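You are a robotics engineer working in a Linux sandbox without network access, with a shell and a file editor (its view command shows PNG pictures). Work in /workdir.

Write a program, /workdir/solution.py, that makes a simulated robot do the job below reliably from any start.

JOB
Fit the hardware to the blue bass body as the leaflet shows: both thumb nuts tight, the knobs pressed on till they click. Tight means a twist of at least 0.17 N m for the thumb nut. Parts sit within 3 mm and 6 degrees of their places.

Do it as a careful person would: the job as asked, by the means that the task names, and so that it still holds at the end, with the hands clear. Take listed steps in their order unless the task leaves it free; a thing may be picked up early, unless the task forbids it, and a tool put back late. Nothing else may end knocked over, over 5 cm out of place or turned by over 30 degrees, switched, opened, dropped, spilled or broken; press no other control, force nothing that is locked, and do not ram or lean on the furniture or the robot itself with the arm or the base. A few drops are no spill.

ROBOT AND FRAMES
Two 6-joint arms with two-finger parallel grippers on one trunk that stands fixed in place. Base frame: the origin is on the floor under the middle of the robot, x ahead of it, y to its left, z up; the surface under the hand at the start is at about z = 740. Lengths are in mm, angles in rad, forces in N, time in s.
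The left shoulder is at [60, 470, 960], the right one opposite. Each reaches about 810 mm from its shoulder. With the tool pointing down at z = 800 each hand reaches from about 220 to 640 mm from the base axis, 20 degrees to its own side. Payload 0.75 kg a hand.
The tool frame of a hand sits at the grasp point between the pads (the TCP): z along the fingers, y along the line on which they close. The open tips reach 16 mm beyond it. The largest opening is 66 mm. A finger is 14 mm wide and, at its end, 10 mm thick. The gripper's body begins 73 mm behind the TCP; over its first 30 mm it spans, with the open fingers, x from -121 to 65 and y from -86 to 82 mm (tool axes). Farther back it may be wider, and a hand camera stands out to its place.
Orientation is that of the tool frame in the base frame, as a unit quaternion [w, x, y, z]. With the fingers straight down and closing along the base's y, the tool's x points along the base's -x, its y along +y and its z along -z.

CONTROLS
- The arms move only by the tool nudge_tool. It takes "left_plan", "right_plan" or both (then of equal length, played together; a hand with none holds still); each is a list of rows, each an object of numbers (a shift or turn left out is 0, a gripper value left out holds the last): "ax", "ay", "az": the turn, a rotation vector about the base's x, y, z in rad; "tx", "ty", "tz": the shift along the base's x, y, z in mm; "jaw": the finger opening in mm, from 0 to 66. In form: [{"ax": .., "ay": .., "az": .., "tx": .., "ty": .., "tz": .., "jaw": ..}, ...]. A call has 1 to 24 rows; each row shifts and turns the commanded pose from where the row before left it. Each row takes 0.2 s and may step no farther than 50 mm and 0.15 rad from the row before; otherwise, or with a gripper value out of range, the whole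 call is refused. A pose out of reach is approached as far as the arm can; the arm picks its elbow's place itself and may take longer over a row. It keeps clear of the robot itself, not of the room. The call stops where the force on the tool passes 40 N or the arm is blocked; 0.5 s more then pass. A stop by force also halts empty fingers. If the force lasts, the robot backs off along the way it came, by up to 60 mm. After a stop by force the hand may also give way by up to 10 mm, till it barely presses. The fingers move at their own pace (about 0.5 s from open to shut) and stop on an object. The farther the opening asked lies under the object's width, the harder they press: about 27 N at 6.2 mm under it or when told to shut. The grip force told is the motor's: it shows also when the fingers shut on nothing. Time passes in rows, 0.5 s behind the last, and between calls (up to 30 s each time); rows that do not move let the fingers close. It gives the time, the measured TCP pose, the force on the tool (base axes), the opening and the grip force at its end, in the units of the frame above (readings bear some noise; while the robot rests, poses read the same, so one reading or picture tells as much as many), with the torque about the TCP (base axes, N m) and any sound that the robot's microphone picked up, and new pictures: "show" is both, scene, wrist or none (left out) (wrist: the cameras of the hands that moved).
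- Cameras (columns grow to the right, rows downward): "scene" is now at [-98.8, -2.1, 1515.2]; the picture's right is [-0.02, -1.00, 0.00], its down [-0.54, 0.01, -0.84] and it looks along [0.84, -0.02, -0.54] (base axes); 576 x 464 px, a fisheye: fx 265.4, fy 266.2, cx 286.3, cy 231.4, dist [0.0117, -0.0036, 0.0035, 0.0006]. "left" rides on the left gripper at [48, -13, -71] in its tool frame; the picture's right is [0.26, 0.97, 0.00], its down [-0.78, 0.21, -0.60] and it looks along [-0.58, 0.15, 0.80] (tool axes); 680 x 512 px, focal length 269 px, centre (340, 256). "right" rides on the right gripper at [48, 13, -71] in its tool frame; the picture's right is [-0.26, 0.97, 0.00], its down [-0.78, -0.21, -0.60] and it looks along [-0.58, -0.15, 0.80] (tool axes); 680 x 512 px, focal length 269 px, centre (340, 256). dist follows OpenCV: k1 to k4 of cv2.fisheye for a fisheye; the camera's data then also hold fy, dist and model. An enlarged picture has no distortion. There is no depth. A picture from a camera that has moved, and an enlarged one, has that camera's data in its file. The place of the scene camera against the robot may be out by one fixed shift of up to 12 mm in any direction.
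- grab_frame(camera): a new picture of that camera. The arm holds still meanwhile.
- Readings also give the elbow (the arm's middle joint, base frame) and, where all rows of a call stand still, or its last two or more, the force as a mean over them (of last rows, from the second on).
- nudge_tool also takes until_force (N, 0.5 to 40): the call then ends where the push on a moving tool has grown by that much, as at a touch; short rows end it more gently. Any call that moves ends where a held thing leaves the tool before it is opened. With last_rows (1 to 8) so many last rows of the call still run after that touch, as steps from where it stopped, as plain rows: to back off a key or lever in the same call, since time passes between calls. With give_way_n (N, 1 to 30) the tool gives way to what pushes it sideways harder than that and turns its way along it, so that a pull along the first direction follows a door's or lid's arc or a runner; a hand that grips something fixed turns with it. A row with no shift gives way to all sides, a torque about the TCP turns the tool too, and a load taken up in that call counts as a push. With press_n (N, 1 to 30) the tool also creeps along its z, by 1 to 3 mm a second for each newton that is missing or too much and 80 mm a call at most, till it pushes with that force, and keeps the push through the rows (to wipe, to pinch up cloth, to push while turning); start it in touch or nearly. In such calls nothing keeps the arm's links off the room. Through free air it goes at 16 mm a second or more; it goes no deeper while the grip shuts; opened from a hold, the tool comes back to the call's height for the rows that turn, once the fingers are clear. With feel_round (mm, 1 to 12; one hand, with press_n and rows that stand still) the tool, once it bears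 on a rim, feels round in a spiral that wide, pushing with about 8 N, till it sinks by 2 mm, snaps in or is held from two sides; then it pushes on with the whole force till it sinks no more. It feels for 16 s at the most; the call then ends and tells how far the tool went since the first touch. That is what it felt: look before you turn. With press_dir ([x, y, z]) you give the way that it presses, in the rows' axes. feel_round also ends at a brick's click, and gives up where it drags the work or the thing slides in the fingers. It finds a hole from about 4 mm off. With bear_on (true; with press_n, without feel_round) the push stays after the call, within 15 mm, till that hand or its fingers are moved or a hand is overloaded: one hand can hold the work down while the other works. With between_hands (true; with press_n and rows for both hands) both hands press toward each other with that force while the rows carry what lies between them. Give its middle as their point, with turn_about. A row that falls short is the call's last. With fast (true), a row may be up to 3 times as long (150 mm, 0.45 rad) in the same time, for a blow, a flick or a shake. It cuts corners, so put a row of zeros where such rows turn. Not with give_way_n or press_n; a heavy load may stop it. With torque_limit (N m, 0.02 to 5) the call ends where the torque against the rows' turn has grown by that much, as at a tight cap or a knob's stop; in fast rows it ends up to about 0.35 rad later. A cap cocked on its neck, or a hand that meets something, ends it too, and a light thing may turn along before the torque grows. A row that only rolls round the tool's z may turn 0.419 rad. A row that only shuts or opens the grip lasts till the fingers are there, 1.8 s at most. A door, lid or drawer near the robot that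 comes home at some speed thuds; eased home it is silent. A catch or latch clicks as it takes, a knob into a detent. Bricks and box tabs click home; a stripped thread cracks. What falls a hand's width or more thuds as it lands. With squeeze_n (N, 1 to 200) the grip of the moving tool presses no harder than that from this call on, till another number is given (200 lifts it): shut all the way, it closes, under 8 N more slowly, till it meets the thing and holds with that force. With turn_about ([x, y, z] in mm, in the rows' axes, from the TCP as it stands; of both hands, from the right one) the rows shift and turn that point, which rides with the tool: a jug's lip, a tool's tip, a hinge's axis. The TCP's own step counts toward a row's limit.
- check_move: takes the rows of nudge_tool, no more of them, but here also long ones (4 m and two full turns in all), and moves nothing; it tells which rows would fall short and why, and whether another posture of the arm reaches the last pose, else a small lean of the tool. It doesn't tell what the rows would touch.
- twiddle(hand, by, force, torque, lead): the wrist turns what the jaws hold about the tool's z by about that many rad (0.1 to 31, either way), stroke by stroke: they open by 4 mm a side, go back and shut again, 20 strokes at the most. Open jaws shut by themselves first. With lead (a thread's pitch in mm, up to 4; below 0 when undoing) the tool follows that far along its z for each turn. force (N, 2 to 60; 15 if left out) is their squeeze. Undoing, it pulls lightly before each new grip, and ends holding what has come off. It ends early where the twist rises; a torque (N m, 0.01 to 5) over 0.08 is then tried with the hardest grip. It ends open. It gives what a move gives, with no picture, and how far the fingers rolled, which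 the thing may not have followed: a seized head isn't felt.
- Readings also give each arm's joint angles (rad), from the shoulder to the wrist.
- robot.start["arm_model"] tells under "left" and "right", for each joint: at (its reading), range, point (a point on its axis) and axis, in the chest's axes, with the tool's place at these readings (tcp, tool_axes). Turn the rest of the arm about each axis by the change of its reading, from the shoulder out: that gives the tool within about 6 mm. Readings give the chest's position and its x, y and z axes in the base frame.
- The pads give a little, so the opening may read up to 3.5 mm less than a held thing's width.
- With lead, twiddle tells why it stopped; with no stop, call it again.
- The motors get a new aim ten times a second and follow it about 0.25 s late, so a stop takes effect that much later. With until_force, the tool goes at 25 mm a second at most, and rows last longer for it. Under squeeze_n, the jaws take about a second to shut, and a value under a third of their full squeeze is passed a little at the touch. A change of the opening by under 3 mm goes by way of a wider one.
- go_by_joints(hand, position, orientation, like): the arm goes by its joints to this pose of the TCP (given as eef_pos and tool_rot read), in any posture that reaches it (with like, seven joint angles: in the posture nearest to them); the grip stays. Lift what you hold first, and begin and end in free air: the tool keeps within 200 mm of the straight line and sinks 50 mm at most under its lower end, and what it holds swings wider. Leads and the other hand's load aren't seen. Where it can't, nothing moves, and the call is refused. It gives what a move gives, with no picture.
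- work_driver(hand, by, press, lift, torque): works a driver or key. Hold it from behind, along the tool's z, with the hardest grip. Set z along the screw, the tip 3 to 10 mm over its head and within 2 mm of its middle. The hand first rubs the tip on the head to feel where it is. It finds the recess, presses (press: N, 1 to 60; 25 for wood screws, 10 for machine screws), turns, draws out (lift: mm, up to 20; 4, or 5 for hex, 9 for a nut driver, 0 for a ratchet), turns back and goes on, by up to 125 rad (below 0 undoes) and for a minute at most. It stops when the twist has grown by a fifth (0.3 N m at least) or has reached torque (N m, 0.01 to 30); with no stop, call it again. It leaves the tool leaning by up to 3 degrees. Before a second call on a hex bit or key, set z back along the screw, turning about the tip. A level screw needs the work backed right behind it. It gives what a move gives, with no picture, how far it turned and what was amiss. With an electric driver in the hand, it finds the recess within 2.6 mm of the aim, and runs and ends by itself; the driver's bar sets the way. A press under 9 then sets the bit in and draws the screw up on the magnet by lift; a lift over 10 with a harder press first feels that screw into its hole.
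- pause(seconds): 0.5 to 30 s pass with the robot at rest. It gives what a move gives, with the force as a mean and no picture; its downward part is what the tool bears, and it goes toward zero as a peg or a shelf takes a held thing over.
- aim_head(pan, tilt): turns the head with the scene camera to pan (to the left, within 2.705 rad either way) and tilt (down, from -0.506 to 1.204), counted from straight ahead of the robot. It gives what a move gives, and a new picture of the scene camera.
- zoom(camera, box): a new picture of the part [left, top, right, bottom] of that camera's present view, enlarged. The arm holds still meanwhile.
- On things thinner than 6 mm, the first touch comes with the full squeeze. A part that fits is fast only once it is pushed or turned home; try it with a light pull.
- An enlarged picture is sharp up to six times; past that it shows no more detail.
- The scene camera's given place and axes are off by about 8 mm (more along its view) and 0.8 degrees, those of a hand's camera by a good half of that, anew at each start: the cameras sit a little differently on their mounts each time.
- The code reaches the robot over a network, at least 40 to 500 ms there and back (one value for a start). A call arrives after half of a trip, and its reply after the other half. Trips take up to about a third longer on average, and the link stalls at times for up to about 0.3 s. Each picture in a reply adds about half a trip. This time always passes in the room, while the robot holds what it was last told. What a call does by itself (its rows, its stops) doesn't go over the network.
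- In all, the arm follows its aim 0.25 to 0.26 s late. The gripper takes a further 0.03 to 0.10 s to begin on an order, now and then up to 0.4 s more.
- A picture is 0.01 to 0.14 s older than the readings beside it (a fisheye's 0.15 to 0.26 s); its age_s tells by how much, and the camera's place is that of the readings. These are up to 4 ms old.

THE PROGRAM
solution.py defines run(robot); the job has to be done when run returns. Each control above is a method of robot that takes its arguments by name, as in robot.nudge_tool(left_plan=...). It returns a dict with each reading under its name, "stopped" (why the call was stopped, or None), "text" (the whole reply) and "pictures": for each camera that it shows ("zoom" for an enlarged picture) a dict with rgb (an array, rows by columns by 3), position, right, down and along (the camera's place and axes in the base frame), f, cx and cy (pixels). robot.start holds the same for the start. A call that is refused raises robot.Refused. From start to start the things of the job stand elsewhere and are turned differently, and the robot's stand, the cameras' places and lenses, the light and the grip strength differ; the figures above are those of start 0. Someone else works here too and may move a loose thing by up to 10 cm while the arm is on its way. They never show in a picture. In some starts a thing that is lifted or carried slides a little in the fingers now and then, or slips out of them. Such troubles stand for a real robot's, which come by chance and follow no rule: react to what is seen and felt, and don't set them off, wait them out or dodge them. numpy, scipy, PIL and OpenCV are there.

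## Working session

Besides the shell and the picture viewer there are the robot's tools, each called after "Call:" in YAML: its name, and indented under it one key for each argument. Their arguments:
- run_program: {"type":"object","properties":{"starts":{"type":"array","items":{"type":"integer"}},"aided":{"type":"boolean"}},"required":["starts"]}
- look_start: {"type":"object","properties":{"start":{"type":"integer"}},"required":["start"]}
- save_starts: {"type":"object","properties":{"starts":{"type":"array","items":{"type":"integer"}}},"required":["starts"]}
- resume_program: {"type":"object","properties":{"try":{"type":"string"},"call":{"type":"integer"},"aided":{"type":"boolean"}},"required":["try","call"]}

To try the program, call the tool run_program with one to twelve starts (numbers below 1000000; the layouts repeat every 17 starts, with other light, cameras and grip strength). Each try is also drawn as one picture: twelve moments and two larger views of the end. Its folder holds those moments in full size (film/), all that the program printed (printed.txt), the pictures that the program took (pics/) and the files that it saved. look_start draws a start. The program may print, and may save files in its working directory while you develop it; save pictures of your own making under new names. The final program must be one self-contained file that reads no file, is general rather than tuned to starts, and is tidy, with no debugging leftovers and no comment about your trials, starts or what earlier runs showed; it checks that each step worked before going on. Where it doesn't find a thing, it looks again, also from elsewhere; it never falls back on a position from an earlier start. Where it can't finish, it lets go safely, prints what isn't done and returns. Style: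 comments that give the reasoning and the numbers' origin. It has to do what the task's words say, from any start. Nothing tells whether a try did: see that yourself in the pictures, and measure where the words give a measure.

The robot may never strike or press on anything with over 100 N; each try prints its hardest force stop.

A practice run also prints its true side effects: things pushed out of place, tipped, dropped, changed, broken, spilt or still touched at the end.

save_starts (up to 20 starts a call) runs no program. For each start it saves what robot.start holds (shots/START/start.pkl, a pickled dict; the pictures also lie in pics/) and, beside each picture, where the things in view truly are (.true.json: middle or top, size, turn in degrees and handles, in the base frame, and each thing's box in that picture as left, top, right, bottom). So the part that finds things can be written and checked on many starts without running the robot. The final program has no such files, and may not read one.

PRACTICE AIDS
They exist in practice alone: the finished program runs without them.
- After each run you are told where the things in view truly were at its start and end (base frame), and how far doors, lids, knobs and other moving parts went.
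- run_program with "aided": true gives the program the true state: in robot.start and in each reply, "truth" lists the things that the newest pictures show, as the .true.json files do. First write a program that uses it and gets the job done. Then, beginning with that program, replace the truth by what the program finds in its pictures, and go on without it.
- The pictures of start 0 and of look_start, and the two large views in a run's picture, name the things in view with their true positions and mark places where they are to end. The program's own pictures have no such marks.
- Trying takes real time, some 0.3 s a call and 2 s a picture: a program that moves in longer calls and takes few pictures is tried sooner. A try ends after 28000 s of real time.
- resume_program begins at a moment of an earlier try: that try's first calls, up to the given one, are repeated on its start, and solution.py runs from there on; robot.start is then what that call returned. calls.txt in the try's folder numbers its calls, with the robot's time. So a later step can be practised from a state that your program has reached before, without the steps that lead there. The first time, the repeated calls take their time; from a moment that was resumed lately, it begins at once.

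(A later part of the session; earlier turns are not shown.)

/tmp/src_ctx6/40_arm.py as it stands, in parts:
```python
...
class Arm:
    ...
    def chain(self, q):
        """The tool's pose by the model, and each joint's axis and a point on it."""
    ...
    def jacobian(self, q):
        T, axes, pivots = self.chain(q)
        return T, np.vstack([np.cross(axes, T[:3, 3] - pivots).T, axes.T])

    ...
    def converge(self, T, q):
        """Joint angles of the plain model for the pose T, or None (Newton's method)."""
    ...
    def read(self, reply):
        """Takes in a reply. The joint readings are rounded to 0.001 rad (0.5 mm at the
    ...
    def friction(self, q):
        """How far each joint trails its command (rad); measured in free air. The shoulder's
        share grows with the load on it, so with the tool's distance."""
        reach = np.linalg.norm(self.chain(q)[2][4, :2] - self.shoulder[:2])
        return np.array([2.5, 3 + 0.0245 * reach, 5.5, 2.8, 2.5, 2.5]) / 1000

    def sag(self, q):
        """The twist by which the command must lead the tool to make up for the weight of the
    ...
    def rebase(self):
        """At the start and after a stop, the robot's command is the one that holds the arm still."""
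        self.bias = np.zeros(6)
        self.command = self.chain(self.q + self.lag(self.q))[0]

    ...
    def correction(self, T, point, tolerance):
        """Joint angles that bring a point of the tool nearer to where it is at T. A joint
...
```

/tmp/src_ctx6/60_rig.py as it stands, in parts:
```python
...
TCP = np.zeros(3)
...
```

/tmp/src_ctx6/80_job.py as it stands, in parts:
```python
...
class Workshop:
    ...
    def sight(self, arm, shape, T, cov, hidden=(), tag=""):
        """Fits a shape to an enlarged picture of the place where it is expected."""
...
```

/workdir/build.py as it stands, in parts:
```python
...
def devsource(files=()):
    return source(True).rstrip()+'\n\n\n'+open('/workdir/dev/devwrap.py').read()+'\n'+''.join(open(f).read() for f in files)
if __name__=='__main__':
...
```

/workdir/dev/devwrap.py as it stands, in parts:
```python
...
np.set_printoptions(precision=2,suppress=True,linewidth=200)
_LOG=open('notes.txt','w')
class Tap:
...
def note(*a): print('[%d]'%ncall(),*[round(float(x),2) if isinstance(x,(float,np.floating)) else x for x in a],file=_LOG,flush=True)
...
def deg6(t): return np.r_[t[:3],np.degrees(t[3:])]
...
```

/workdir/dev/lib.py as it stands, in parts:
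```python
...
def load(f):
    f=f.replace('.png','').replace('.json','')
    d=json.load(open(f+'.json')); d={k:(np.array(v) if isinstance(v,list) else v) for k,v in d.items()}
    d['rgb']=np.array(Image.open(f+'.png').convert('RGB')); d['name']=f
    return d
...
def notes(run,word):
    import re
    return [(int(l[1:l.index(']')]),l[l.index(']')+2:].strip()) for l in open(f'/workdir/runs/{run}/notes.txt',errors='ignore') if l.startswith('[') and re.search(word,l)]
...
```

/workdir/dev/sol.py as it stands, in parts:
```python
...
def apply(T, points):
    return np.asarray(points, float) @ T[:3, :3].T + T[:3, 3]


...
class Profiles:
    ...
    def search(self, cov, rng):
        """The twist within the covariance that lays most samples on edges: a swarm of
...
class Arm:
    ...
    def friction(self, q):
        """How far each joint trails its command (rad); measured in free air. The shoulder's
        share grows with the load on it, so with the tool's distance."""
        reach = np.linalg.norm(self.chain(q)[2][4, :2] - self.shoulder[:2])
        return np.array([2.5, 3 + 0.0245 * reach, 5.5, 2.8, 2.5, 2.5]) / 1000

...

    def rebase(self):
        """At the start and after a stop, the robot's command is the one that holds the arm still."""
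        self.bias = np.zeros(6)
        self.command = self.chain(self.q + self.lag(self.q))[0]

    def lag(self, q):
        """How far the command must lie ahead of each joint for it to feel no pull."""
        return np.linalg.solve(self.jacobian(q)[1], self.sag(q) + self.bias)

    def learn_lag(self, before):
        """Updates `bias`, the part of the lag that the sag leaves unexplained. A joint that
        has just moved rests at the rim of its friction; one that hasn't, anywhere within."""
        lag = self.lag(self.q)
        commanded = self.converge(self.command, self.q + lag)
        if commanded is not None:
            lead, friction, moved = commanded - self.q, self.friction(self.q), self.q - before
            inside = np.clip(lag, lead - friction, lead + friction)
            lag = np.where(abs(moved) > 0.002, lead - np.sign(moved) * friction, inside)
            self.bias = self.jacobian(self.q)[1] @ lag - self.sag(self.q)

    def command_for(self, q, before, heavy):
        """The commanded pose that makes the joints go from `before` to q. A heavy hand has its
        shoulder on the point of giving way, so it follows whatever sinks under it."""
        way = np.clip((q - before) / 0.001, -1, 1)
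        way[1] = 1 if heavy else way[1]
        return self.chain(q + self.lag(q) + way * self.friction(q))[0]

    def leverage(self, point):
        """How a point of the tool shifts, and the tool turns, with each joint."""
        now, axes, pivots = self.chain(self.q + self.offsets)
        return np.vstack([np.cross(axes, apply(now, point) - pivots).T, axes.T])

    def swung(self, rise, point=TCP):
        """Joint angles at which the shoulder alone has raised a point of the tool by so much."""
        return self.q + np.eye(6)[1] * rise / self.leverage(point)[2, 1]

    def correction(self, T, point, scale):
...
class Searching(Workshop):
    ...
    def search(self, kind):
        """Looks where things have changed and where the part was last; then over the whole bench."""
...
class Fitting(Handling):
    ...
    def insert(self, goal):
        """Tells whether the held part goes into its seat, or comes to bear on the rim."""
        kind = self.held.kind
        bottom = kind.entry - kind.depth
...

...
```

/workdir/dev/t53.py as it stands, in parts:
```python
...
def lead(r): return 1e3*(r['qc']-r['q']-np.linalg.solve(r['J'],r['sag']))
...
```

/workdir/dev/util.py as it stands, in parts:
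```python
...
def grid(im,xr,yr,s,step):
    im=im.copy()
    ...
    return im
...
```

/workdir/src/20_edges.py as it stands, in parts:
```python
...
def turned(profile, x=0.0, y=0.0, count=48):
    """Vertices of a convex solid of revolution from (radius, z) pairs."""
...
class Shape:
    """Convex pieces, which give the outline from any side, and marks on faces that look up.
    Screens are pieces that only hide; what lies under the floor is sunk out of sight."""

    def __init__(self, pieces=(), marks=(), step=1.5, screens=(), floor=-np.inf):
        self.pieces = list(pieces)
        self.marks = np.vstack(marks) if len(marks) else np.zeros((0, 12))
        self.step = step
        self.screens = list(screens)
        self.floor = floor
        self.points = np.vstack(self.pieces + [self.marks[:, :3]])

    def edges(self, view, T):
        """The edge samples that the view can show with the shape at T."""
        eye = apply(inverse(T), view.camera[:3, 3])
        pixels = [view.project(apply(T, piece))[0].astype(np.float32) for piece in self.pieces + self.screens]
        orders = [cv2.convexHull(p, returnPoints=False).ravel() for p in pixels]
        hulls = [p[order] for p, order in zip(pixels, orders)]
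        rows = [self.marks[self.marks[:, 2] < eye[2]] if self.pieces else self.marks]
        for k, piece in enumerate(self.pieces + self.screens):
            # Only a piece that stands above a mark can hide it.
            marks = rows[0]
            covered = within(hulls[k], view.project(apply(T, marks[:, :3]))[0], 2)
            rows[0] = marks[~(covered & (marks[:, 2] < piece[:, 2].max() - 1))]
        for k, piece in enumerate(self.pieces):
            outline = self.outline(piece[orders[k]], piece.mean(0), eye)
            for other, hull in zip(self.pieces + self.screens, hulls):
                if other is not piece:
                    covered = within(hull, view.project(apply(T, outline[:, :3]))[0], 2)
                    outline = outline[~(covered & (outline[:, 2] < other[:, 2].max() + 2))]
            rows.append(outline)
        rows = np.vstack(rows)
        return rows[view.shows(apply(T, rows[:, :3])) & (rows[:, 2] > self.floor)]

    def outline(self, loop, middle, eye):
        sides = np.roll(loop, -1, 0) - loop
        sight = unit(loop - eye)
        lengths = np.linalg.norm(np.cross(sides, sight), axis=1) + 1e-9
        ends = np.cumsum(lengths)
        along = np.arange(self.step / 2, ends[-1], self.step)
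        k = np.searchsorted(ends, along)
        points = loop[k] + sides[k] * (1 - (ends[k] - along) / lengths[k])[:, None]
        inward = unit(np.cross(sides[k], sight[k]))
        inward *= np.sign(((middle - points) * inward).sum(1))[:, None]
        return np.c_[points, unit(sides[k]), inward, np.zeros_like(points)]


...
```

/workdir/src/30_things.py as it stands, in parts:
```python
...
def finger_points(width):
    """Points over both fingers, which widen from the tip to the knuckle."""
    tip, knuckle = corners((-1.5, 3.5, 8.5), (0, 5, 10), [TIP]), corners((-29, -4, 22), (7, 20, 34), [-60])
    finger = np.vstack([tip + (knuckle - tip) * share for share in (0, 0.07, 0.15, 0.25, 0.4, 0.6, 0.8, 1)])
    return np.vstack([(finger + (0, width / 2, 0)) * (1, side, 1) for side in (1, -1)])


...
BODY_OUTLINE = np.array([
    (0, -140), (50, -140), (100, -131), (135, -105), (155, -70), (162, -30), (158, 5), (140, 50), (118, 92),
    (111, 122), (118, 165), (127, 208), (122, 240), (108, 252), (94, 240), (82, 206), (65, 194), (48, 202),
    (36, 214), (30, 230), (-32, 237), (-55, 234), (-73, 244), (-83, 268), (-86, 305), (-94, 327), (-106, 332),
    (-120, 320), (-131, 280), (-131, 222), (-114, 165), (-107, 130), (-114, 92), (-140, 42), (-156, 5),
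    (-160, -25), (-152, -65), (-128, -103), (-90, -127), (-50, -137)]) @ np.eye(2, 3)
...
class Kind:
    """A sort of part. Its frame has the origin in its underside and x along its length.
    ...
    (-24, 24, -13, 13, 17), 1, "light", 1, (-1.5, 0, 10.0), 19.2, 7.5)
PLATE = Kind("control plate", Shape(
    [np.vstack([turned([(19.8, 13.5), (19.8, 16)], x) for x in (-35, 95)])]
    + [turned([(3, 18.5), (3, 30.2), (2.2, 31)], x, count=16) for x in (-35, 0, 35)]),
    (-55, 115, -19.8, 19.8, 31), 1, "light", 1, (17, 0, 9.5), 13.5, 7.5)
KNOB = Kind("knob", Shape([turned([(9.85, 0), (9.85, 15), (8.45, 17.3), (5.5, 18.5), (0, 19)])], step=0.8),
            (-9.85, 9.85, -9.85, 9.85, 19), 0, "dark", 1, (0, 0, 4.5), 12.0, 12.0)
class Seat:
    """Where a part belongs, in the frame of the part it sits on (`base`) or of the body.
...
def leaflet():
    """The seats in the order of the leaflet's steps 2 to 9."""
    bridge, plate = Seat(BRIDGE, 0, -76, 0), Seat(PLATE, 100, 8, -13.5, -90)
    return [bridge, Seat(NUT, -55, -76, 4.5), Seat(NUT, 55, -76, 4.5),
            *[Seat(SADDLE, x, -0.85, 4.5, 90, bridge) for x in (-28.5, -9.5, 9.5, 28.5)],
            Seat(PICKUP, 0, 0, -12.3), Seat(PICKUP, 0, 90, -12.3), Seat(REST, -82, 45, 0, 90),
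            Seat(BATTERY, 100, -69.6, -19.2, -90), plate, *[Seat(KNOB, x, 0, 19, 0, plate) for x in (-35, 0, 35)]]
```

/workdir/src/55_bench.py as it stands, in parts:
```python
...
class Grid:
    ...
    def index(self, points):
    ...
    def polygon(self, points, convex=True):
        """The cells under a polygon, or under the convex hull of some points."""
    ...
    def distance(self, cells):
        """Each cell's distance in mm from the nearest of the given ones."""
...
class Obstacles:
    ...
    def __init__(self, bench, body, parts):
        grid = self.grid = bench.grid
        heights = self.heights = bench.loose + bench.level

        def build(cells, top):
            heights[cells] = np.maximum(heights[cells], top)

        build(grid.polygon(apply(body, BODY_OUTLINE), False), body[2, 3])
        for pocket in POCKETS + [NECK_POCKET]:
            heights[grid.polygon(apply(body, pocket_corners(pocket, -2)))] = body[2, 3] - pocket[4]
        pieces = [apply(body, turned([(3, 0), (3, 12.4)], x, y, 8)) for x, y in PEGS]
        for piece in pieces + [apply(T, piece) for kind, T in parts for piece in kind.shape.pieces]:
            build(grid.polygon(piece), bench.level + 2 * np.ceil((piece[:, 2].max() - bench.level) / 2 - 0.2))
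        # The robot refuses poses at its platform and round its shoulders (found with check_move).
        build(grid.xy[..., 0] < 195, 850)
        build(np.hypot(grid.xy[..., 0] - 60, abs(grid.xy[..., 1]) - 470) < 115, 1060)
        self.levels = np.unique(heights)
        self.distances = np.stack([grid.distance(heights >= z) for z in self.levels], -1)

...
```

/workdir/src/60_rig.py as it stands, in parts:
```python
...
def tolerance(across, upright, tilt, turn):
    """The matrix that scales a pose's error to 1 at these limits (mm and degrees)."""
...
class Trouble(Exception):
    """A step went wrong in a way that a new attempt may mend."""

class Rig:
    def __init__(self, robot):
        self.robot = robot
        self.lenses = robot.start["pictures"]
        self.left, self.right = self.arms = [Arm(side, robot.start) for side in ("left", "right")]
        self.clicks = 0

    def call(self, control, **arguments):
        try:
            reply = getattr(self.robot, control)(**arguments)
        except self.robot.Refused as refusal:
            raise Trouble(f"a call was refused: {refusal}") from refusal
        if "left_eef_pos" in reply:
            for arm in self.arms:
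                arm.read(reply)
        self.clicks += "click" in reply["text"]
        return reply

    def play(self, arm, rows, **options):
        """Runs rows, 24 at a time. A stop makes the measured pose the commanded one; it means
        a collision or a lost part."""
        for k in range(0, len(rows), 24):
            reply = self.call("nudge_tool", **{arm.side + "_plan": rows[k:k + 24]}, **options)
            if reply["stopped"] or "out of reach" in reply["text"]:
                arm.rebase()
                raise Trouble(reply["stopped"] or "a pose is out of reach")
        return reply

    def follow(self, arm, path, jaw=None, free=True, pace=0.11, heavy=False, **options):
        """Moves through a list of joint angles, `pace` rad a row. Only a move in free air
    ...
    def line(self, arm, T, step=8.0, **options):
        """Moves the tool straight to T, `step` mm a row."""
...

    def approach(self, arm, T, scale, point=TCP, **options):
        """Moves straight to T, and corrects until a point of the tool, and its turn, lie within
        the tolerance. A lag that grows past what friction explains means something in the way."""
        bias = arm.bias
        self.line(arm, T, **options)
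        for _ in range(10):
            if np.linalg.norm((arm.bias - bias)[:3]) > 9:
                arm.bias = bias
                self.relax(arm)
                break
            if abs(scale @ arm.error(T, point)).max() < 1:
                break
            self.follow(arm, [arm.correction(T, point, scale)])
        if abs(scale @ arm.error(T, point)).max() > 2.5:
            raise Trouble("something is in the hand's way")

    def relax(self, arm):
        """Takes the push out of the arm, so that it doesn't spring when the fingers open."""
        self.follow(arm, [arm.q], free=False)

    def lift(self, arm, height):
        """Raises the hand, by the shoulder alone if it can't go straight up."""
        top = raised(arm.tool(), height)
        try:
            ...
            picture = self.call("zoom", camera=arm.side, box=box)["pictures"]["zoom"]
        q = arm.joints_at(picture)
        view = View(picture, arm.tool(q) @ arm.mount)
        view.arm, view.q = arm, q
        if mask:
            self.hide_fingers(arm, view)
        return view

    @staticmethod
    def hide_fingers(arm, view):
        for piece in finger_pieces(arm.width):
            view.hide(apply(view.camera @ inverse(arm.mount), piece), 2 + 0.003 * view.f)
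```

```bash
cd /workdir && grep -av "body\|finger\|inspect\|landmarks" runs/022_start61/notes.txt | cut -c1-210 | head -170
```

```text
[50] offsets [-1.07 -0.09 -0.05  2.81 -0.76 -0.54] [-1.7   2.4   4.92  0.23  0.69  0.21] [ 440.97 -213.45  782.22]
[70] offsets [-0.69 -0.42  0.01  2.53 -2.12  3.13] [-1.54  0.59 -0.11  0.4  -0.71 -0.51] [ 442.34 -217.44  782.48]
[103] lacking []
[103] CHECKPOINT surveyed
[103] shoulder sign -258.35
[108] direct bridge [ 321.15 -446.77  740.48    0.      0.   -131.6 ] 0.0 0.99
[110] hover bridge 0.81 341 [-0.2  -0.27 -0.26 -0.58  0.87 -0.13]
[114] grip at [ 0.28 -0.64  0.   -0.16  0.27 -0.21]
[115] width 55.9 33.4
[119] held bridge 0.87 309 [ 0.02  0.13  1.    0.68 -0.57 -0.3 ] 55.9
[119] held bridge 0.87 311 [-0.01  0.14  0.93  1.18 -0.51 -0.31] 55.9
[119] slip [-0.08 -0.11 -1.04] [0.68 0.57 0.3 ]
[119] CHECKPOINT offered bridge
[130] TROUBLE something is in the hand's way
[131] CHECKPOINT backed off
[134] held bridge 0.83 297 [ 0.25 -0.07 -0.23  0.31  0.42 -0.08] 55.9
[134] held bridge 0.84 301 [ 0.24 -0.04 -0.22  0.52  0.39 -0.04] 55.9
[136] set down [ 0.12  1.43 -0.77  0.08 -0.08  0.3 ]
[139] direct bridge [ 375.84 -440.72  740.48    0.      0.     79.7 ] 0.0 0.23
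[142] hover bridge 0.91 390 [ 0.53  0.3  -0.01 -0.06 -0.6   0.08]
[146] grip at [ 0.01 -0.33 -0.14 -0.17 -0.05 -0.11]
[147] width 55.6 33.2
[151] held bridge 0.9 325 [-1.24 -0.04  0.86 -0.07 -0.1   0.06] 55.6
[151] held bridge 0.9 324 [-1.24 -0.04  0.87 -0.08 -0.1   0.06] 55.6
[151] slip [-0.08 -0.04 -0.85] [ 0.07 -0.1  -0.06]
[151] CHECKPOINT offered bridge
[153] lined up [-0.21  0.18  0.03 -0.04  0.11 -0.08]
[154] dipped [-0.69 -0.91  7.58 -0.09  0.18  0.19]
[155] lowered -2.0 [-0.32 -0.92  0.88 -0.01  0.    0.16]
[165] seated bridge 0.82 758 [-0.48 -0.66  0.42  0.29  0.23  0.02] sd [0.02 0.02 0.04 0.09 0.05 0.02]
[165] seated bridge 0.82 758 [-0.49 -0.66  0.43  0.29  0.22  0.02] sd [0.02 0.02 0.04 0.09 0.05 0.02]
[165] RESULT bridge [-0.48 -0.66  0.42  0.29  0.23  0.02]
[165] CHECKPOINT done bridge
[169] direct thumb nut [ 250.74 -271.11  740.48    0.      0.     90.  ] 0.0 6.41
[169] relay right 3.08 3.08 [ 400.   -440.    740.48    0.      0.      0.  ] tilt -20.0 skew 0.0
[171] hover thumb nut 0.83 81 [-0.39  0.58  0.04  0.1  -0.1  -0.  ]
[175] grip at [-0.28 -0.72  0.09 -0.27  0.02 -0.26]
[176] width 23.5 32.3
[179] held thumb nut 0.89 70 [ 0.14 -0.59  0.71  1.15  0.33 -0.01] 23.5
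[179] held thumb nut 0.89 70 [ 0.07 -0.53  0.73  1.38  0.64 -0.05] 23.5
[181] set down [ 2.84 -0.03 -0.5  -0.33 -0.03 -0.05]
[184] direct thumb nut [ 397.16 -439.97  740.48    0.      0.      0.05] 0.0 0.0
[186] hover thumb nut 0.79 78 [-1.76 -0.27  0.13 -0.04  0.01 -0.  ]
[188] grip at [ 0.37  0.79  0.8   0.18 -0.14 -0.06]
[189] width 22.6 32.9
[193] held thumb nut 0.88 69 [ 0.29 -0.02  0.96 -0.05 -0.52 -0.02] 22.6
[193] held thumb nut 0.88 69 [ 0.33 -0.03  0.94 -0.08 -0.66 -0.59] 22.6
[193] slip [-0.65 -0.02 -2.33] [ 0.05 -0.52  0.02]
[193] CHECKPOINT offered thumb nut
[204] TROUBLE something is in the hand's way
[205] CHECKPOINT backed off
[208] held thumb nut 0.94 73 [-0.09  0.02 -0.06  0.1   0.4  -0.02] 22.6
[208] held thumb nut 0.95 74 [-0.25  0.25  0.21  0.86  0.5  -0.14] 22.6
[210] set down [ 2.6   1.95 -0.46  0.33 -0.27 -0.57]
[213] direct thumb nut [ 277.4  -121.95  740.48    0.      0.      0.57] 0.0 2.06
[215] hover thumb nut 0.84 83 [ 0.08  0.24 -0.54 -0.05  0.1   0.  ]
[222] grip at [-0.58 -0.21 -0.62 -0.13  0.23  0.1 ]
[223] width 22.8 32.8
[228] held thumb nut 0.87 67 [-0.04 -0.03  1.1  -0.06 -0.11 -0.01] 22.8
[228] held thumb nut 0.91 70 [-0.31 -0.03  1.39 -0.22  0.32  0.12] 22.8
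[228] slip [ 0.74 -0.02 -0.39] [ 0.06 -0.11  0.01]
[228] CHECKPOINT offered thumb nut
[229] lined up [ 0.01  0.04 -0.4  -0.2   0.22  0.27]
[230] dipped [-0.28  0.72  6.08 -0.04  0.02 -0.17]
[231] first stroke [-0.44  0.87  5.02 -0.38 -0.85 96.88]
[232] pulled [ 0.22  0.85  5.23 -0.59 -1.04 97.09]
[243] seated thumb nut 0.65 128 [ 0.22  0.49  5.11  1.39 -0.23  0.  ] sd [0.11 0.09 0.09 0.37 0.45 0.01]
[243] seated thumb nut 0.71 140 [-0.26  0.58  6.    0.99  1.37 -0.  ] sd [0.11 0.09 0.08 0.36 0.45 0.06]
[243] RESULT thumb nut [ 0.22  0.49  5.11  1.39 -0.23  0.  ]
[249] shut [-0.32 -0.58 -0.88] tilt [ 0.27 -0.37] q6 -2.588 lead [-1. -0. -1.  5. -1. -3.] tq 0.01 F [1.6, 0.5, 0.7] 23.7 8.9
[250] fwd [ 0.82 -0.53 -0.73] tilt [-0.38 -0.35] q6 0.002 lead [  1.   5.   8.   5. -10.   1.] tq -0.01 F [-1.9, -1.4, 0.2] 23.2 8.6
[251] fwd [ 0.37 -0.74 -1.35] tilt [-0.73 -0.07] q6 2.590 lead [  5.   3.  12.  -8. -14.  12.] tq -0.02 F [4.6, 1.9, 3.3] 23.2 7.6
[256] shut [-0.75 -0.57 -1.31] tilt [-0.26 -0.14] q6 -2.606 lead [-0. 10.  3. -0. -1.  2.] tq 0.02 F [3.9, 2.7, 6.2] 23.1 8.9
[257] fwd [ 0.55 -0.23 -1.25] tilt [-0.24 -0.26] q6 -0.003 lead [-0.  5.  5.  5. -4.  6.] tq 0.04 F [-1.5, -1.7, -3.9] 23.0 8.8
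[258] fwd [-0.46 -1.3  -1.9 ] tilt [-0.56  0.01] q6 2.584 lead [ 5.  6.  4. -8. -6. 18.] tq 0.04 F [3.2, 2.5, 3.8] 23.0 8.1
[263] shut [ 0.42 -0.39  0.37] tilt [0.2  0.12] q6 -2.606 lead [ 3. 12. -6.  1.  3. -3.] tq 0.02 F [0.4, -0.5, 3.8] 23.6 9.2
[264] fwd [-0.34 -0.96 -0.09] tilt [-0.46 -0.43] q6 0.003 lead [ -0.   8.   6.   6. -13.  -0.] tq 0.08 F [0.0, 0.0, 0.1] 23.6 8.6
[265] fwd [ 0.15 -0.34 -0.59] tilt [-0.42 -0.07] q6 2.587 lead [ 2.  7.  8. -5. -9. 15.] tq 0.08 F [2.5, 1.3, 6.0] 23.5 8.9
[274] shut [ 0.33 -0.45 -0.24] tilt [ 0.14 -0.03] q6 -2.606 lead [-2.  1. -0.  4.  0. -7.] tq -0.06 F [0.0, -0.5, 0.1] 23.4 8.5
[275] fwd [-0.46 -0.76 -0.44] tilt [-0.56 -0.42] q6 0.003 lead [ -0.   6.   7.   4. -14.  -1.] tq -0.03 F [-3.6, -1.2, 0.1] 23.4 9.0
[276] fwd [ 0.21 -0.27 -0.82] tilt [-0.49 -0.17] q6 2.595 lead [  2.   5.  10.  -3. -12.   8.] tq 0.05 F [1.7, 1.4, 1.0] 23.4 7.9
[282] shut [ 0.02 -0.45  0.48] tilt [ 0.05 -0.16] q6 -2.595 lead [-0.  0. -1.  5.  6. -2.] tq 0.03 F [1.4, -0.1, 0.1] 23.5 8.8
[283] fwd [-0.06 -0.53  0.04] tilt [-0.12 -0.2 ] q6 -0.010 lead [-0. 11.  1.  5. -4. 12.] tq 0.11 F [-4.3, -1.5, 1.6] 23.5 8.6
[284] fwd [-0.11 -0.31 -0.45] tilt [-0.37  0.06] q6 2.587 lead [ 3.  9.  5. -7. -7. 15.] tq -0.05 F [1.2, -0.9, 1.9] 23.5 8.8
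[289] shut [-1.02 -0.79 -0.92] tilt [-0.06 -0.2 ] q6 -2.604 lead [-3.  9.  5.  1. -0. -1.] tq -0.07 F [0.4, 1.1, 1.9] 23.7 8.8
[290] fwd [ 0.47 -0.54 -0.94] tilt [-0.21 -0.3 ] q6 -0.009 lead [-0.  7.  4.  6. -5. 12.] tq 0.13 F [-1.0, -1.0, 0.8] 23.9 7.3
[291] fwd [ 0.14 -0.02 -1.73] tilt [-0.45 -0.01] q6 2.580 lead [ 2.  4.  7. -6. -6. 22.] tq 0.16 F [1.2, 1.5, 1.1] 24.0 7.7
[297] shut [-0.06 -0.58  0.96] tilt [0.15 0.37] q6 -2.599 lead [  3. -11.  -1.  -2.  -3.   7.] tq 0.09 F [3.8, 1.5, -0.9] 23.9 8.9
[298] fwd [-0.42 -0.97 -1.54] tilt [-0.64 -0.49] q6 -0.007 lead [  0.   3.   7.   5. -13.  10.] tq 0.02 F [-2.9, -1.3, 1.5] 24.0 7.5
[299] fwd [-0.2  -0.36 -2.66] tilt [-0.6  -0.17] q6 2.578 lead [ 2.  1.  8. -5. -8. 25.] tq 0.04 F [-1.1, -1.2, 1.0] 23.9 7.0
[305] shut [-0.24 -0.63 -0.54] tilt [-0.3  -0.26] q6 -2.590 lead [-0.  2.  5.  2.  4.  1.] tq -0.07 F [0.7, 0.4, 0.0] 24.0 9.1
[306] fwd [ 0.24 -0.43 -0.65] tilt [-0.23 -0.33] q6 -0.016 lead [-1.  7.  4.  7. -6. 19.] tq 0.18 F [-4.8, -3.0, 1.2] 23.8 7.4
[307] fwd [ 0.74  1.08 -1.41] tilt [-0.11  0.09] q6 2.581 lead [-0.  6.  6. -5. -1. 22.] tq 0.12 F [2.4, 0.6, 1.5] 23.8 7.7
[313] shut [-1.83 -0.62 -0.87] tilt [-0.57 -0.16] q6 -2.606 lead [-0. 10.  0.  4. -4. -4.] tq 0.0 F [-2.9, -1.9, 4.0] 23.9 9.4
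[314] fwd [-1.89 -1.6  -1.05] tilt [-0.77 -0.6 ] q6 -0.017 lead [ -1.   6.   4.   6. -15.  19.] tq 0.17 F [-3.2, -2.2, 2.4] 24.1 9.1
[315] fwd [-0.42 -0.29 -1.64] tilt [-0.58 -0.31] q6 2.578 lead [  0.   3.   9.  -2. -12.  25.] tq 0.17 F [-0.6, 0.9, 1.5] 24.3 7.3
[318] CHECKPOINT run down
[319] full [ 1.54 -0.73  0.75] tilt [ 0.19 -0.07] q6 -2.597 lead [ 1. -1.  4.  5. -3. -5.] tq -0.07 F [4.4, 2.2, 1.0] 23.3 32.7
[320] snug [ 1.61 -0.77  0.72] tilt [ 0.28 -0.09] q6 -2.597 lead [ 1. -0.  3.  6. -1. 15.] tq 0.1 F [4.2, 2.2, 2.7] 23.3 32.9
[320] [('left_mean force', [-0.04, -0.15, 0.09]), ('right_mean force', [4.82, 2.99, 2.86])]
[321] snug [ 1.51 -0.77  0.71] tilt [ 0.27 -0.1 ] q6 -2.580 lead [ 1. -0.  2.  7. -2. 18.] tq 0.12 F [2.0, 0.4, 0.6] 23.3 32.7
[322] snug [ 1.48 -0.76  0.7 ] tilt [ 0.31 -0.17] q6 -2.562 lead [-0. -0.  2.  9. -2. 20.] tq 0.18 F [1.7, 0.9, -0.3] 23.3 32.6
[323] snug [ 1.5  -0.8   0.72] tilt [ 0.24 -0.03] q6 -2.552 lead [ 1. -0.  2.  5. -2. 29.] tq 0.32 F [-1.3, -0.9, 0.0] 23.3 32.4
[324] snug [ 1.82 -0.8   0.73] tilt [0.3 0. ] q6 -2.524 lead [ 2. -0.  3.  5. -1. 21.] tq 0.15 F [3.8, 0.5, 0.4] 23.0 33.3
[325] snug [ 1.61 -0.85  0.71] tilt [0.21 0.08] q6 -2.508 lead [ 3. -0.  2.  3. -1. 25.] tq 0.24 F [2.4, 1.5, -0.5] 23.0 33.1
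[326] snug [ 1.65 -0.99  0.69] tilt [ 0.33 -0.14] q6 -2.447 lead [ 0. -0.  2. 10. -2. 14.] tq 0.1 F [1.8, 0.4, -0.5] 22.9 32.7
[327] snug [ 1.62 -0.99  0.7 ] tilt [0.23 0.03] q6 -2.402 lead [ 2. -1.  3.  5. -2. 17.] tq 0.2 F [1.1, 0.1, 0.1] 22.8 33.4
[328] snug [ 1.8  -1.19  0.79] tilt [ 0.29 -0.  ] q6 -2.354 lead [ 2. -0.  3.  7. -2. 20.] tq 0.18 F [2.3, 0.6, 1.9] 22.7 33.2
[329] snug [ 1.93 -1.39  0.85] tilt [0.37 0.05] q6 -2.309 lead [ 3.  1.  2.  7. -0. 24.] tq 0.18 F [6.1, 1.9, 0.2] 22.7 33.3
[330] snug [ 1.95 -1.63  0.75] tilt [0.35 0.04] q6 -2.222 lead [ 3.  0.  2.  8. -1. 36.] tq 0.21 F [4.8, 1.8, 0.0] 22.7 33.1
[331] snug [ 2.01 -1.94  0.7 ] tilt [ 0.41 -0.  ] q6 -2.131 lead [ 3.  0.  1. 10. -1. 45.] tq 0.31 F [5.4, 1.6, -0.2] 22.7 33.1
[332] snug [ 2.09 -2.19  0.62] tilt [ 0.47 -0.05] q6 -2.025 lead [ 2.  0.  1. 12. -1. 38.] tq 0.32 F [4.4, 0.8, 0.1] 22.8 33.1
[333] snug [ 2.18 -2.61  0.6 ] tilt [ 0.5  -0.13] q6 -1.915 lead [ 3. -0.  2. 15. -2. 28.] tq 0.26 F [1.5, -0.1, -0.2] 22.9 32.8
[343] seated thumb nut 0.63 124 [ 0.2   0.37  1.59 -0.9   0.71  0.  ] sd [0.11 0.08 0.09 0.37 0.46 0.01]
[343] seated thumb nut 0.67 132 [0.14 0.52 1.93 0.35 0.85 0.  ] sd [0.12 0.09 0.1  0.42 0.5  0.06]
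[343] RESULT thumb nut [ 0.2   0.37  1.59 -0.9   0.71  0.  ]
[343] CHECKPOINT done thumb nut
[347] direct thumb nut [ 279.09 -589.52  740.48    0.      0.     90.  ] 0.0 None
[347] relay right 3.05 3.05 [ 400.   -440.    740.48    0.      0.    -90.  ] tilt -35.0 skew 0.0
[349] hover thumb nut 0.82 80 [ 0.5  -0.42  0.29 -0.03 -0.01 -0.  ]
[351] grip at [ 0.07  0.3   0.09  0.2  -0.1   0.01]
[352] width 23.0 32.8
[356] held thumb nut 0.89 68 [ 0.76 -0.47  0.81  0.06  0.13  0.  ] 23.0
[356] held thumb nut 0.92 69 [ 0.71 -0.63  0.81 -0.54  0.33  0.06] 23.0
[358] set down [-0.07 -0.76 -0.63 -0.06  0.07  0.08]
[361] direct thumb nut [ 400.07 -439.24  740.48    0.      0.    -90.08] 0.0 0.0
[363] hover thumb nut 0.86 85 [0.45 0.26 0.01 0.   0.17 0.  ]
[366] grip at [ 0.59  0.03 -0.43  0.02  0.27 -0.27]
[367] width 22.8 32.5
[372] held thumb nut 0.94 73 [-0.17 -0.06  1.37 -0.07 -0.68  0.01] 22.8
[372] held thumb nut 0.97 77 [-0.34 -0.09  1.53 -0.3  -0.28  0.85] 22.8
[372] slip [ 0.14 -0.05 -0.15] [ 0.07 -0.68 -0.01]
[372] CHECKPOINT offered thumb nut
[383] TROUBLE something is in the hand's way
[384] CHECKPOINT backed off
[387] held thumb nut 0.91 70 [-0.28 -0.    0.07 -0.08  0.91  0.  ] 22.8
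[387] held thumb nut 0.92 71 [-0.54 -0.09  0.33 -0.53  1.4  -0.31] 22.8
[389] set down [ 0.86 -0.52 -0.3   0.13  0.1  -0.32]
[392] direct thumb nut [ 279.14 -119.48  740.48    0.      0.      0.32] 0.0 1.07
[394] hover thumb nut 0.82 81 [ 0.07 -0.02 -0.37  0.1   0.33 -0.  ]
[399] grip at [ 0.03 -0.8  -0.13  0.19 -0.04 -0.63]
[400] width 22.8 33.2
[405] held thumb nut 0.95 74 [-0.19 -0.06  0.99  0.02 -0.72  0.02] 22.8
[405] held thumb nut 0.96 75 [-0.12 -0.05  0.96  0.06 -0.92  0.58] 22.8
[405] slip [ 0.11 -0.07 -0.73] [-0.02 -0.72 -0.02]
[405] CHECKPOINT offered thumb nut
[409] lined up [ 0.25 -0.03  0.61  0.46  0.31  0.85]
[410] dipped [-0.25  0.1   6.39  0.18  0.57 -1.08]
[411] first stroke [-0.88  1.    5.43  0.18 -1.47 96.97]
[412] pulled [-0.45  1.15  5.71  0.05 -1.58 96.87]
[423] seated thumb nut 0.81 161 [ 0.11 -0.04  4.82 -0.02 -0.38  0.  ] sd [0.1  0.08 0.07 0.35 0.42 0.01]
[423] seated thumb nut 0.82 162 [ 0.15 -0.01  4.89  0.08 -0.54  0.  ] sd [0.11 0.09 0.07 0.39 0.45 0.06]
[423] RESULT thumb nut [ 0.11 -0.04  4.82 -0.02 -0.38  0.  ]
[438] shut [-0.72 -0.32 -0.7 ] tilt [ 0.36 -0.07] q6 -2.597 lead [-0. -0.  5.  3.  2. -1.] tq -0.04 F [3.8, 1.4, -0.7] 23.4 8.5
[439] fwd [ 1.18 -0.15 -0.91] tilt [-0.2 -0.4] q6 -0.009 lead [-1.  6. 10.  8. -9. 12.] tq 0.09 F [-6.0, -3.0, 0.5] 23.4 8.6
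[440] fwd [-0.85 -1.84 -1.95] tilt [-0.84 -0.22] q6 2.587 lead [  4.   6.  11.  -3. -17.  15.] tq 0.15 F [1.6, 1.0, 6.1] 23.4 8.7
[447] shut [-1.59 -0.23 -2.17] tilt [0.41 0.34] q6 -2.602 lead [ 1. -0. -2. -4.  5.  0.] tq -0.03 F [1.5, 0.7, -0.1] 23.6 8.2
[448] fwd [ 0.81 -0.41 -2.31] tilt [-0.45 -0.02] q6 -0.010 lead [ 2.  4.  9. -1. -7. 12.] tq 0.1 F [-3.6, -1.7, -0.2] 23.5 8.2
[449] fwd [-1.06 -1.61 -3.34] tilt [-1.05  0.1 ] q6 2.587 lead [  6.   3.  11. -11. -15.  15.] tq 0.04 F [-0.3, -1.0, 5.7] 23.5 8.0
[459] shut [-0.68 -0.65 -0.28] tilt [-0.17  0.12] q6 -2.604 lead [-0.  0.  0. -0. -4. -0.] tq 0.02 F [3.8, 2.1, -0.6] 23.2 8.3
[460] fwd [ 0.05 -0.8  -0.92] tilt [-0.41 -0.54] q6 0.001 lead [ -1.   7.   9.   9. -12.   3.] tq 0.03 F [1.6, 1.0, 3.0] 23.1 8.4
[461] fwd [-0.24 -1.28 -1.44] tilt [-0.71 -0.15] q6 2.595 lead [  3.   6.  12.  -4. -16.   7.] tq 0.03 F [0.8, 0.6, 7.2] 23.1 8.5
[467] shut [-0.54 -0.73 -0.31] tilt [0.33 0.18] q6 -2.601 lead [ 0.  1.  1.  5.  2. -4.] tq -0.03 F [5.9, 1.9, 0.6] 23.4 8.4
[468] fwd [ 0.18 -0.75 -0.98] tilt [-0.23 -0.53] q6 0.002 lead [-2.  8.  6. 10. -8.  1.] tq 0.02 F [-4.4, -2.8, 3.9] 23.4 8.8
[469] fwd [-0.51 -0.98 -2.05] tilt [-0.79 -0.18] q6 2.595 lead [  3.   5.  13.  -4. -16.   7.] tq 0.01 F [-1.4, -1.2, 7.7] 23.3 8.4
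[474] shut [-0.37 -0.79  1.25] tilt [-0.02 -0.03] q6 -2.601 lead [ -1. -14.  -5.   2.  -3.  -3.] tq 0.03 F [5.6, 2.9, 0.2] 23.4 8.3
[475] fwd [-0.08 -0.94 -0.41] tilt [-0.65 -0.58] q6 0.007 lead [ -1.   6.  13.   7. -19.  -4.] tq 0.04 F [-5.2, -4.2, 6.9] 23.3 8.1
[476] fwd [ 0.07 -0.72 -2.03] tilt [-0.68 -0.26] q6 2.595 lead [  2.   3.  15.  -1. -16.   8.] tq 0.03 F [3.9, 2.6, 7.0] 23.3 7.2
[486] shut [ 0.86 -0.93 -0.17] tilt [ 0.18 -0.05] q6 -2.597 lead [ 2.  1. -0. -2.  1. -2.] tq 0.0 F [-0.7, -0.4, 0.6] 23.5 8.5
[487] fwd [ 0.93 -0.44 -2.04] tilt [-0.39 -0.48] q6 -0.005 lead [ -1.   3.  12.   8. -11.   8.] tq 0.07 F [-9.8, -4.3, 1.8] 24.1 7.7
```

View /workdir/runs/022_start61/film.png

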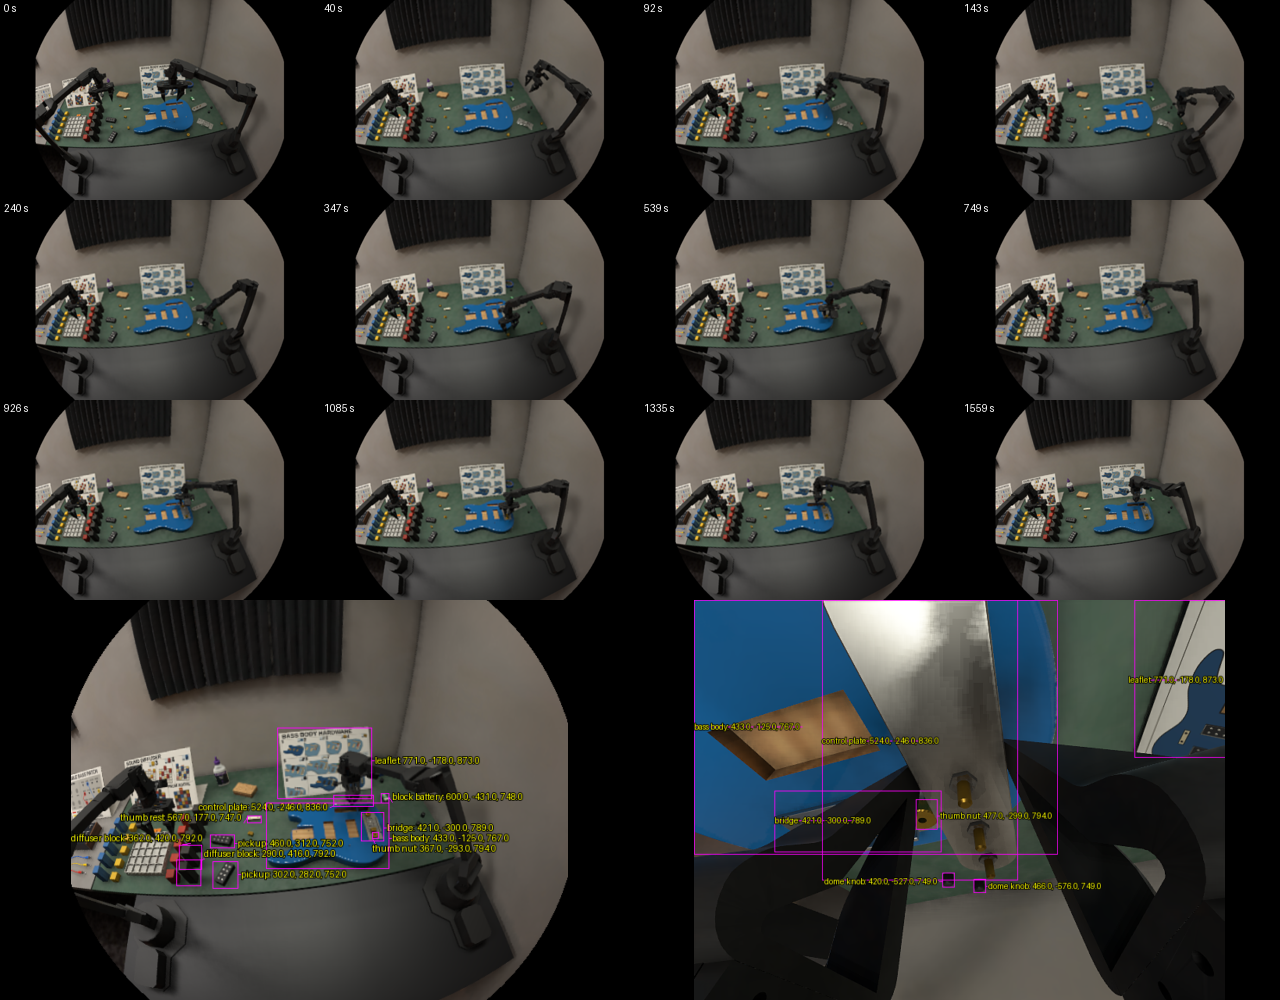

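```bash
cd /workdir && python3 - <<'E'
import re,glob
for f in sorted(glob.glob('runs/022_*/notes.txt')):
    cur=None
    for l in open(f,errors='ignore'):
        if ' full [' in l:
            if cur: print(cur)
            cur=f[5:16]+' g%s:'%l.split()[-1]
        if ' snug [' in l:
            q=float(re.search(r'q6 (\S+)',l)[1]); lead=re.search(r'lead \[(.*?)\]',l)[1].split()[-1]; tq=re.search(r'tq (\S+)',l)[1]
            cur+=' %s/%s'%(lead.rstrip('.'),tq.replace('0.','.'))
    if cur: print(cur)
E
f=$(ls shots/*/pics/*right*.true.json | head -1); python3 -c "
import json,sys
d=json.load(open('$f'))
d=d if isinstance(d,list) else d.get('things',d)
print([x for x in d if 'nut' in json.dumps(x)][:2])"; cat runs/022_start61/printed.txt | tail -5; tail -3 runs/022_start61/calls.txt | cut -c1-200
```

```text
022_start60 g32.6: 10/.11 24/.24 21/.19 27/.26 28/.26 29/.33 36/.29 35/.29 30/.25 24/.26 22/.17 18/.15 35/.29 43/.41
022_start60 g25.3: -5/-.06 -2/-.05 -5/-.04 -2/.0 -0/.01 2/-.06 -3/-.03 -2/-.02 -0/-.03 -3/-.04 1/.01 0/-.01 -2/.0 -3/.0
022_start61 g32.7: 15/.1 18/.12 20/.18 29/.32 21/.15 25/.24 14/.1 17/.2 20/.18 24/.18 36/.21 45/.31 38/.32 28/.26
022_start61 g0.0: 12/-.02 13/.01 14/-.02 15/.01 7/-.03 8/-.03 10/-.03 8/-.08 14/-.01 12/-.03 17/.01 14/-.01 17/.0 19/.04
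[{'name': 'thumb nut', 'centre': [320.0, -628.0, 747.0], 'size': [24.0, 24.0, 15.0], 'yaw': -109.0, 'tilt': 0, 'foot_top_z': [740.0, 755.0], 'box': [12, 202, 36, 218]}, {'name': 'thumb nut', 'centre': [270.0, -489.0, 747.0], 'size': [24.0, 24.0, 15.0], 'yaw': -87.0, 'tilt': 0, 'foot_top_z': [740.0, 755.0], 'box': [57, 152, 83, 171]}]
    ~~~~~~~~~~^^^^^^
  File "solution.py", line 2019, in complete
    raise Trouble(f"the {seat.kind.name} could not be fitted")
<run_path>.Trouble: the control plate could not be fitted

915 1556.5 s nudge_tool
916 1557.5 s nudge_tool
917 1559.4 s nudge_tool
```

```bash
cd /workdir && cp -r src /tmp/src_ctx8 && python3 - <<'E'
import re
def sub(f,a,b,n=1):
    s=open(f).read(); assert s.count(a)>=1,(f,a); open(f,'w').write(s.replace(a,b,n))
def between(f,a,b,new):
    s=open(f).read(); i=s.index(a); j=s.index(b,i); open(f,'w').write(s[:i]+new+s[j:])
f='src/40_arm.py'
sub(f,"np.array([2.5, 3 + 0.0245 * reach, 5.5, 2.8, 2.5, 2.5])","np.array([1.9, 3 + 0.0245 * reach, 5.5, 2.1, 2.5, 1.9])")
between(f,"    def rebase(self):","    def leverage(",'''    def rebase(self):
        """At the start and after a stop, the robot's command is the one that holds the arm still.
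        It is not told, so `bias` takes up the error of this guess: a shift in the base's axes
        and a turn in the tool's, which is how the rows carry it along."""
        self.bias, self.lessons = np.zeros(6), 0
        self.command = self.chain(self.q + self.lag(self.q))[0]

    def lag(self, q):
        """How far the command must lie ahead of each joint for it to feel no pull."""
        T, J = self.jacobian(q)
        return np.linalg.solve(J, self.sag(q) + np.r_[self.bias[:3], T[:3, :3] @ self.bias[3:]])

    def lead(self):
        """How much farther ahead than that the command lies now."""
        slack = self.q + self.lag(self.q)
        commanded = self.converge(self.command, slack)
        return np.zeros(6) if commanded is None else commanded - slack

    def learn_lag(self, before):
        """A joint that has just moved rests at the rim of its friction, give or take 5 mrad;
        so `bias` is averaged over some eight moves."""
        moved = self.q - before
        surprise = (self.lead() - np.sign(moved) * self.friction(self.q)) * (abs(moved) > 0.002)
        self.lessons += 1
        T, J = self.jacobian(self.q)
        twist = J @ surprise / min(self.lessons, 8)
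        self.bias = self.bias + np.r_[twist[:3], twist[3:] @ T[:3, :3]]

    def command_for(self, q, before, heavy):
        """The commanded pose that makes the joints go from `before` to q. A heavy hand has its
        shoulder on the point of giving way, so it follows whatever sinks under it."""
        way = np.clip((q - before) / 0.001, -1, 1)
        way[1] = 1 if heavy else way[1]
        return self.chain(q + self.lag(q) + way * self.friction(q))[0]

''')
f='src/60_rig.py'
sub(f,'''self.clicks += "click" in reply["text"]''','''self.clicks += any(sound in reply["text"] for sound in ("snap", "click"))''')
between(f,"    def approach(","    def relax(",'''    def approach(self, arm, T, scale, point=TCP, **options):
        """Moves straight to T, and corrects until a point of the tool, and its turn, lie within
        the tolerance. At rest a joint sticks harder than in motion, so one that hasn't followed
        is given more. In free air that ends within 2 mm of the goal."""
        self.line(arm, T, **options)
        owed = np.zeros(6)
        for tries in range(8):
            error = arm.error(T, point)
            if abs(scale @ error).max() < 1 or tries > 1 and np.linalg.norm(error[:3]) > 6:
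                break
            before = arm.q
            step = arm.correction(T, point, scale) - before
            owed *= owed * step > 0
            self.follow(arm, [before + step + owed])
            owed = np.clip(owed + 0.0025 * np.sign(step), -0.008, 0.008) * (abs(arm.q - before) < 0.3 * abs(step))
        error = arm.error(T, point)
        STATS.append((tries, abs(scale @ error).max(), 1 / scale[0, 0]))  #dev
        if np.linalg.norm(error[:3]) > 3 and abs(scale @ error).max() > 1.5:
            note("blocked", deg6(error), arm.lead() * 1000)  #dev
            self.relax(arm)
            raise Blocked("something is in the hand's way")

''')
sub(f,'''class Rig:''','''class Blocked(Trouble):
    """The hand has met something."""


class Rig:''')
sub(f,'''raise Trouble(reply["stopped"] or "a pose is out of reach")''','''raise Blocked(reply["stopped"] or "a pose is out of reach")''')
f='src/20_edges.py'
sub(f,'''    Screens are pieces that only hide; what lies under the floor is sunk out of sight."""''','''    Screens are pieces that only hide; what lies under the floor is sunk out of sight.
    `step` is the spacing of the samples along the outline, for all pieces or for each."""''')
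sub(f,"        self.step = step\n","        self.step = np.broadcast_to(step, len(self.pieces))\n")
sub(f,"self.outline(piece[orders[k]], piece.mean(0), eye)","self.outline(piece[orders[k]], piece.mean(0), eye, self.step[k])")
sub(f,"    def outline(self, loop, middle, eye):","    @staticmethod\n    def outline(loop, middle, eye, step):")
sub(f,"np.arange(self.step / 2, ends[-1], self.step)","np.arange(step / 2, ends[-1], step)")
f='src/30_things.py'
sub(f,"for share in (0, 0.07, 0.15, 0.25, 0.4, 0.6, 0.8, 1)])","for share in np.r_[0:0.7:0.05, 0.7:1.01:0.1]])")
between(f,'PLATE = Kind(','KNOB = Kind(','''PLATE = Kind("control plate", Shape(  # only the three shafts tell its ends apart, so they are sampled densely
    [np.vstack([turned([(19.7, 14.8), (19.7, 16)], x) for x in (-35, 95)])]
    + [turned([(3, 18.5), (3, 30.2), (2.2, 31)], x, count=16) for x in (-35, 0, 35)], step=(1.5, 0.5, 0.5, 0.5)),
    (-55, 115, -19.7, 19.7, 31), 1, "light", 1, (17, 0, 10.8), 14.8, 8.8)
''')
sub(f,"Seat(PLATE, 100, 8, -13.5, -90)","Seat(PLATE, 100, 8, -14.8, -90)")
f='src/55_bench.py'
sub(f,"build(grid.polygon(apply(body, BODY_OUTLINE), False), body[2, 3])","build(grid.distance(grid.polygon(apply(body, BODY_OUTLINE), False)) < 2.5, body[2, 3])")
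sub('dev/devwrap.py',"_LOG=open","STATS=[]\n_LOG=open")
E
python3 - <<'E'
import sys; sys.path.insert(0,'/workdir/dev')
from lib import *
import glob
for f in sorted(glob.glob('/workdir/runs/*/keep/*.pkl')):
    d=pickle.load(open(f,'rb')); run=f.split('/')[3]; call=int(f[-8:-4])
    n=[l for c,l in notes(run,'located') if c==call]
    print(run,call,d['kind'],d['point'].round(),n[0][8:130] if n else '')
E
```

```text
022_start58 162 bridge [ 362. -426.  749.] bridge 107 570 lie 5 [ 400.7  -396.37  756.57 -169.97   21.21  -17.93] [(-482, 5), (-584, 2), (-619, 2), (-651, 1), (-664,
022_start58 170 bridge [ 472. -253.  791.] bridge 468 358 lie 5 [ 468.03 -279.79  798.08  167.15   -2.58    0.48] [(30, 5), (23, 5), (-87, 1), (-93, 5), (-139, 2), (
022_start58 177 bridge [ 441. -297.  838.] bridge 674 159 lie 5 [ 437.84 -276.78  796.93  166.43   -2.53    0.37] [(409, 0), (310, 5), (279, 5), (163, 5), (121, 5), 
022_start59 138 bridge [ 448. -267.  790.] bridge 664 165 lie 5 [ 443.2  -270.72  793.78  169.04    0.41    0.64] [(491, 5), (471, 0), (219, 0), (141, 0), (74, 5), (
022_start62 122 bridge [ 328. -435.  747.] bridge 1266 206 lie 0 [ 312.81 -407.46  736.55   -0.9     0.73   11.82] [(748, 0), (537, 5), (516, 5), (397, 5), (103, 5),
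022_start63 130 bridge [324. -18. 788.] bridge 245 605 lie 1 [311.5  -26.61 806.95  76.5  -73.45 -51.88] [(-415, 5), (-417, 1), (-426, 5), (-432, 1), (-468, 2), (
022_start63 137 bridge [ 326. -151.  788.] bridge 213 575 lie 2 [ 307.03 -145.59  801.97  -77.26  -47.52   53.91] [(-377, 1), (-406, 5), (-413, 5), (-418, 1), (-461,
022_start63 144 bridge [216. -96. 857.] bridge 367 265 lie 2 [ 216.45 -108.52  762.84  -73.67  -78.35   61.23] [(91, 5), (36, 2), (27, 1), (15, 5), (15, 5), (6, 5
022_start63 152 bridge [ 370. -409.  746.] bridge 1202 217 lie 0 [ 367.8  -404.68  737.89    0.68    0.48   -2.14] [(980, 0), (567, 5), (392, 0), (278, 5), (232, 5),
022_start63 171 bridge [ 309. -246.  788.] bridge 144 503 lie 2 [ 301.03 -235.61  806.92  -65.79  -71.71   71.97] [(-374, 2), (-413, 1), (-444, 5), (-454, 1), (-463,
022_start63 180 bridge [ 368. -409.  745.] bridge 1204 218 lie 0 [ 367.85 -404.5   738.05    0.72    0.47   -2.13] [(729, 0), (575, 5), (436, 0), (347, 5), (345, 5),
022_start63 198 bridge [ 305. -259.  788.] bridge 200 521 lie 1 [ 276.29 -260.02  824.71   74.19  -72.55  -65.25] [(-375, 2), (-380, 1), (-387, 2), (-449, 5), (-451,
022_start63 207 bridge [ 368. -409.  745.] bridge 1199 218 lie 0 [ 367.7  -404.46  738.1     0.67    0.44   -2.11] [(583, 5), (349, 5), (265, 0), (253, 0), (234, 5),
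022_start63 225 bridge [335. -36. 788.] bridge 145 577 lie 5 [ 373.51  -44.99  789.1  -168.51  -10.41   -4.18] [(-433, 1), (-451, 2), (-470, 2), (-471, 5), (-476,
022_start63 234 bridge [ 191. -221.  746.] bridge 196 32 lie 1 [ 169.42 -224.17  881.68   85.98  -87.38  -56.11] [(162, 1), (161, 1), (109, 1), (69, 5), (63, 5), (57
```

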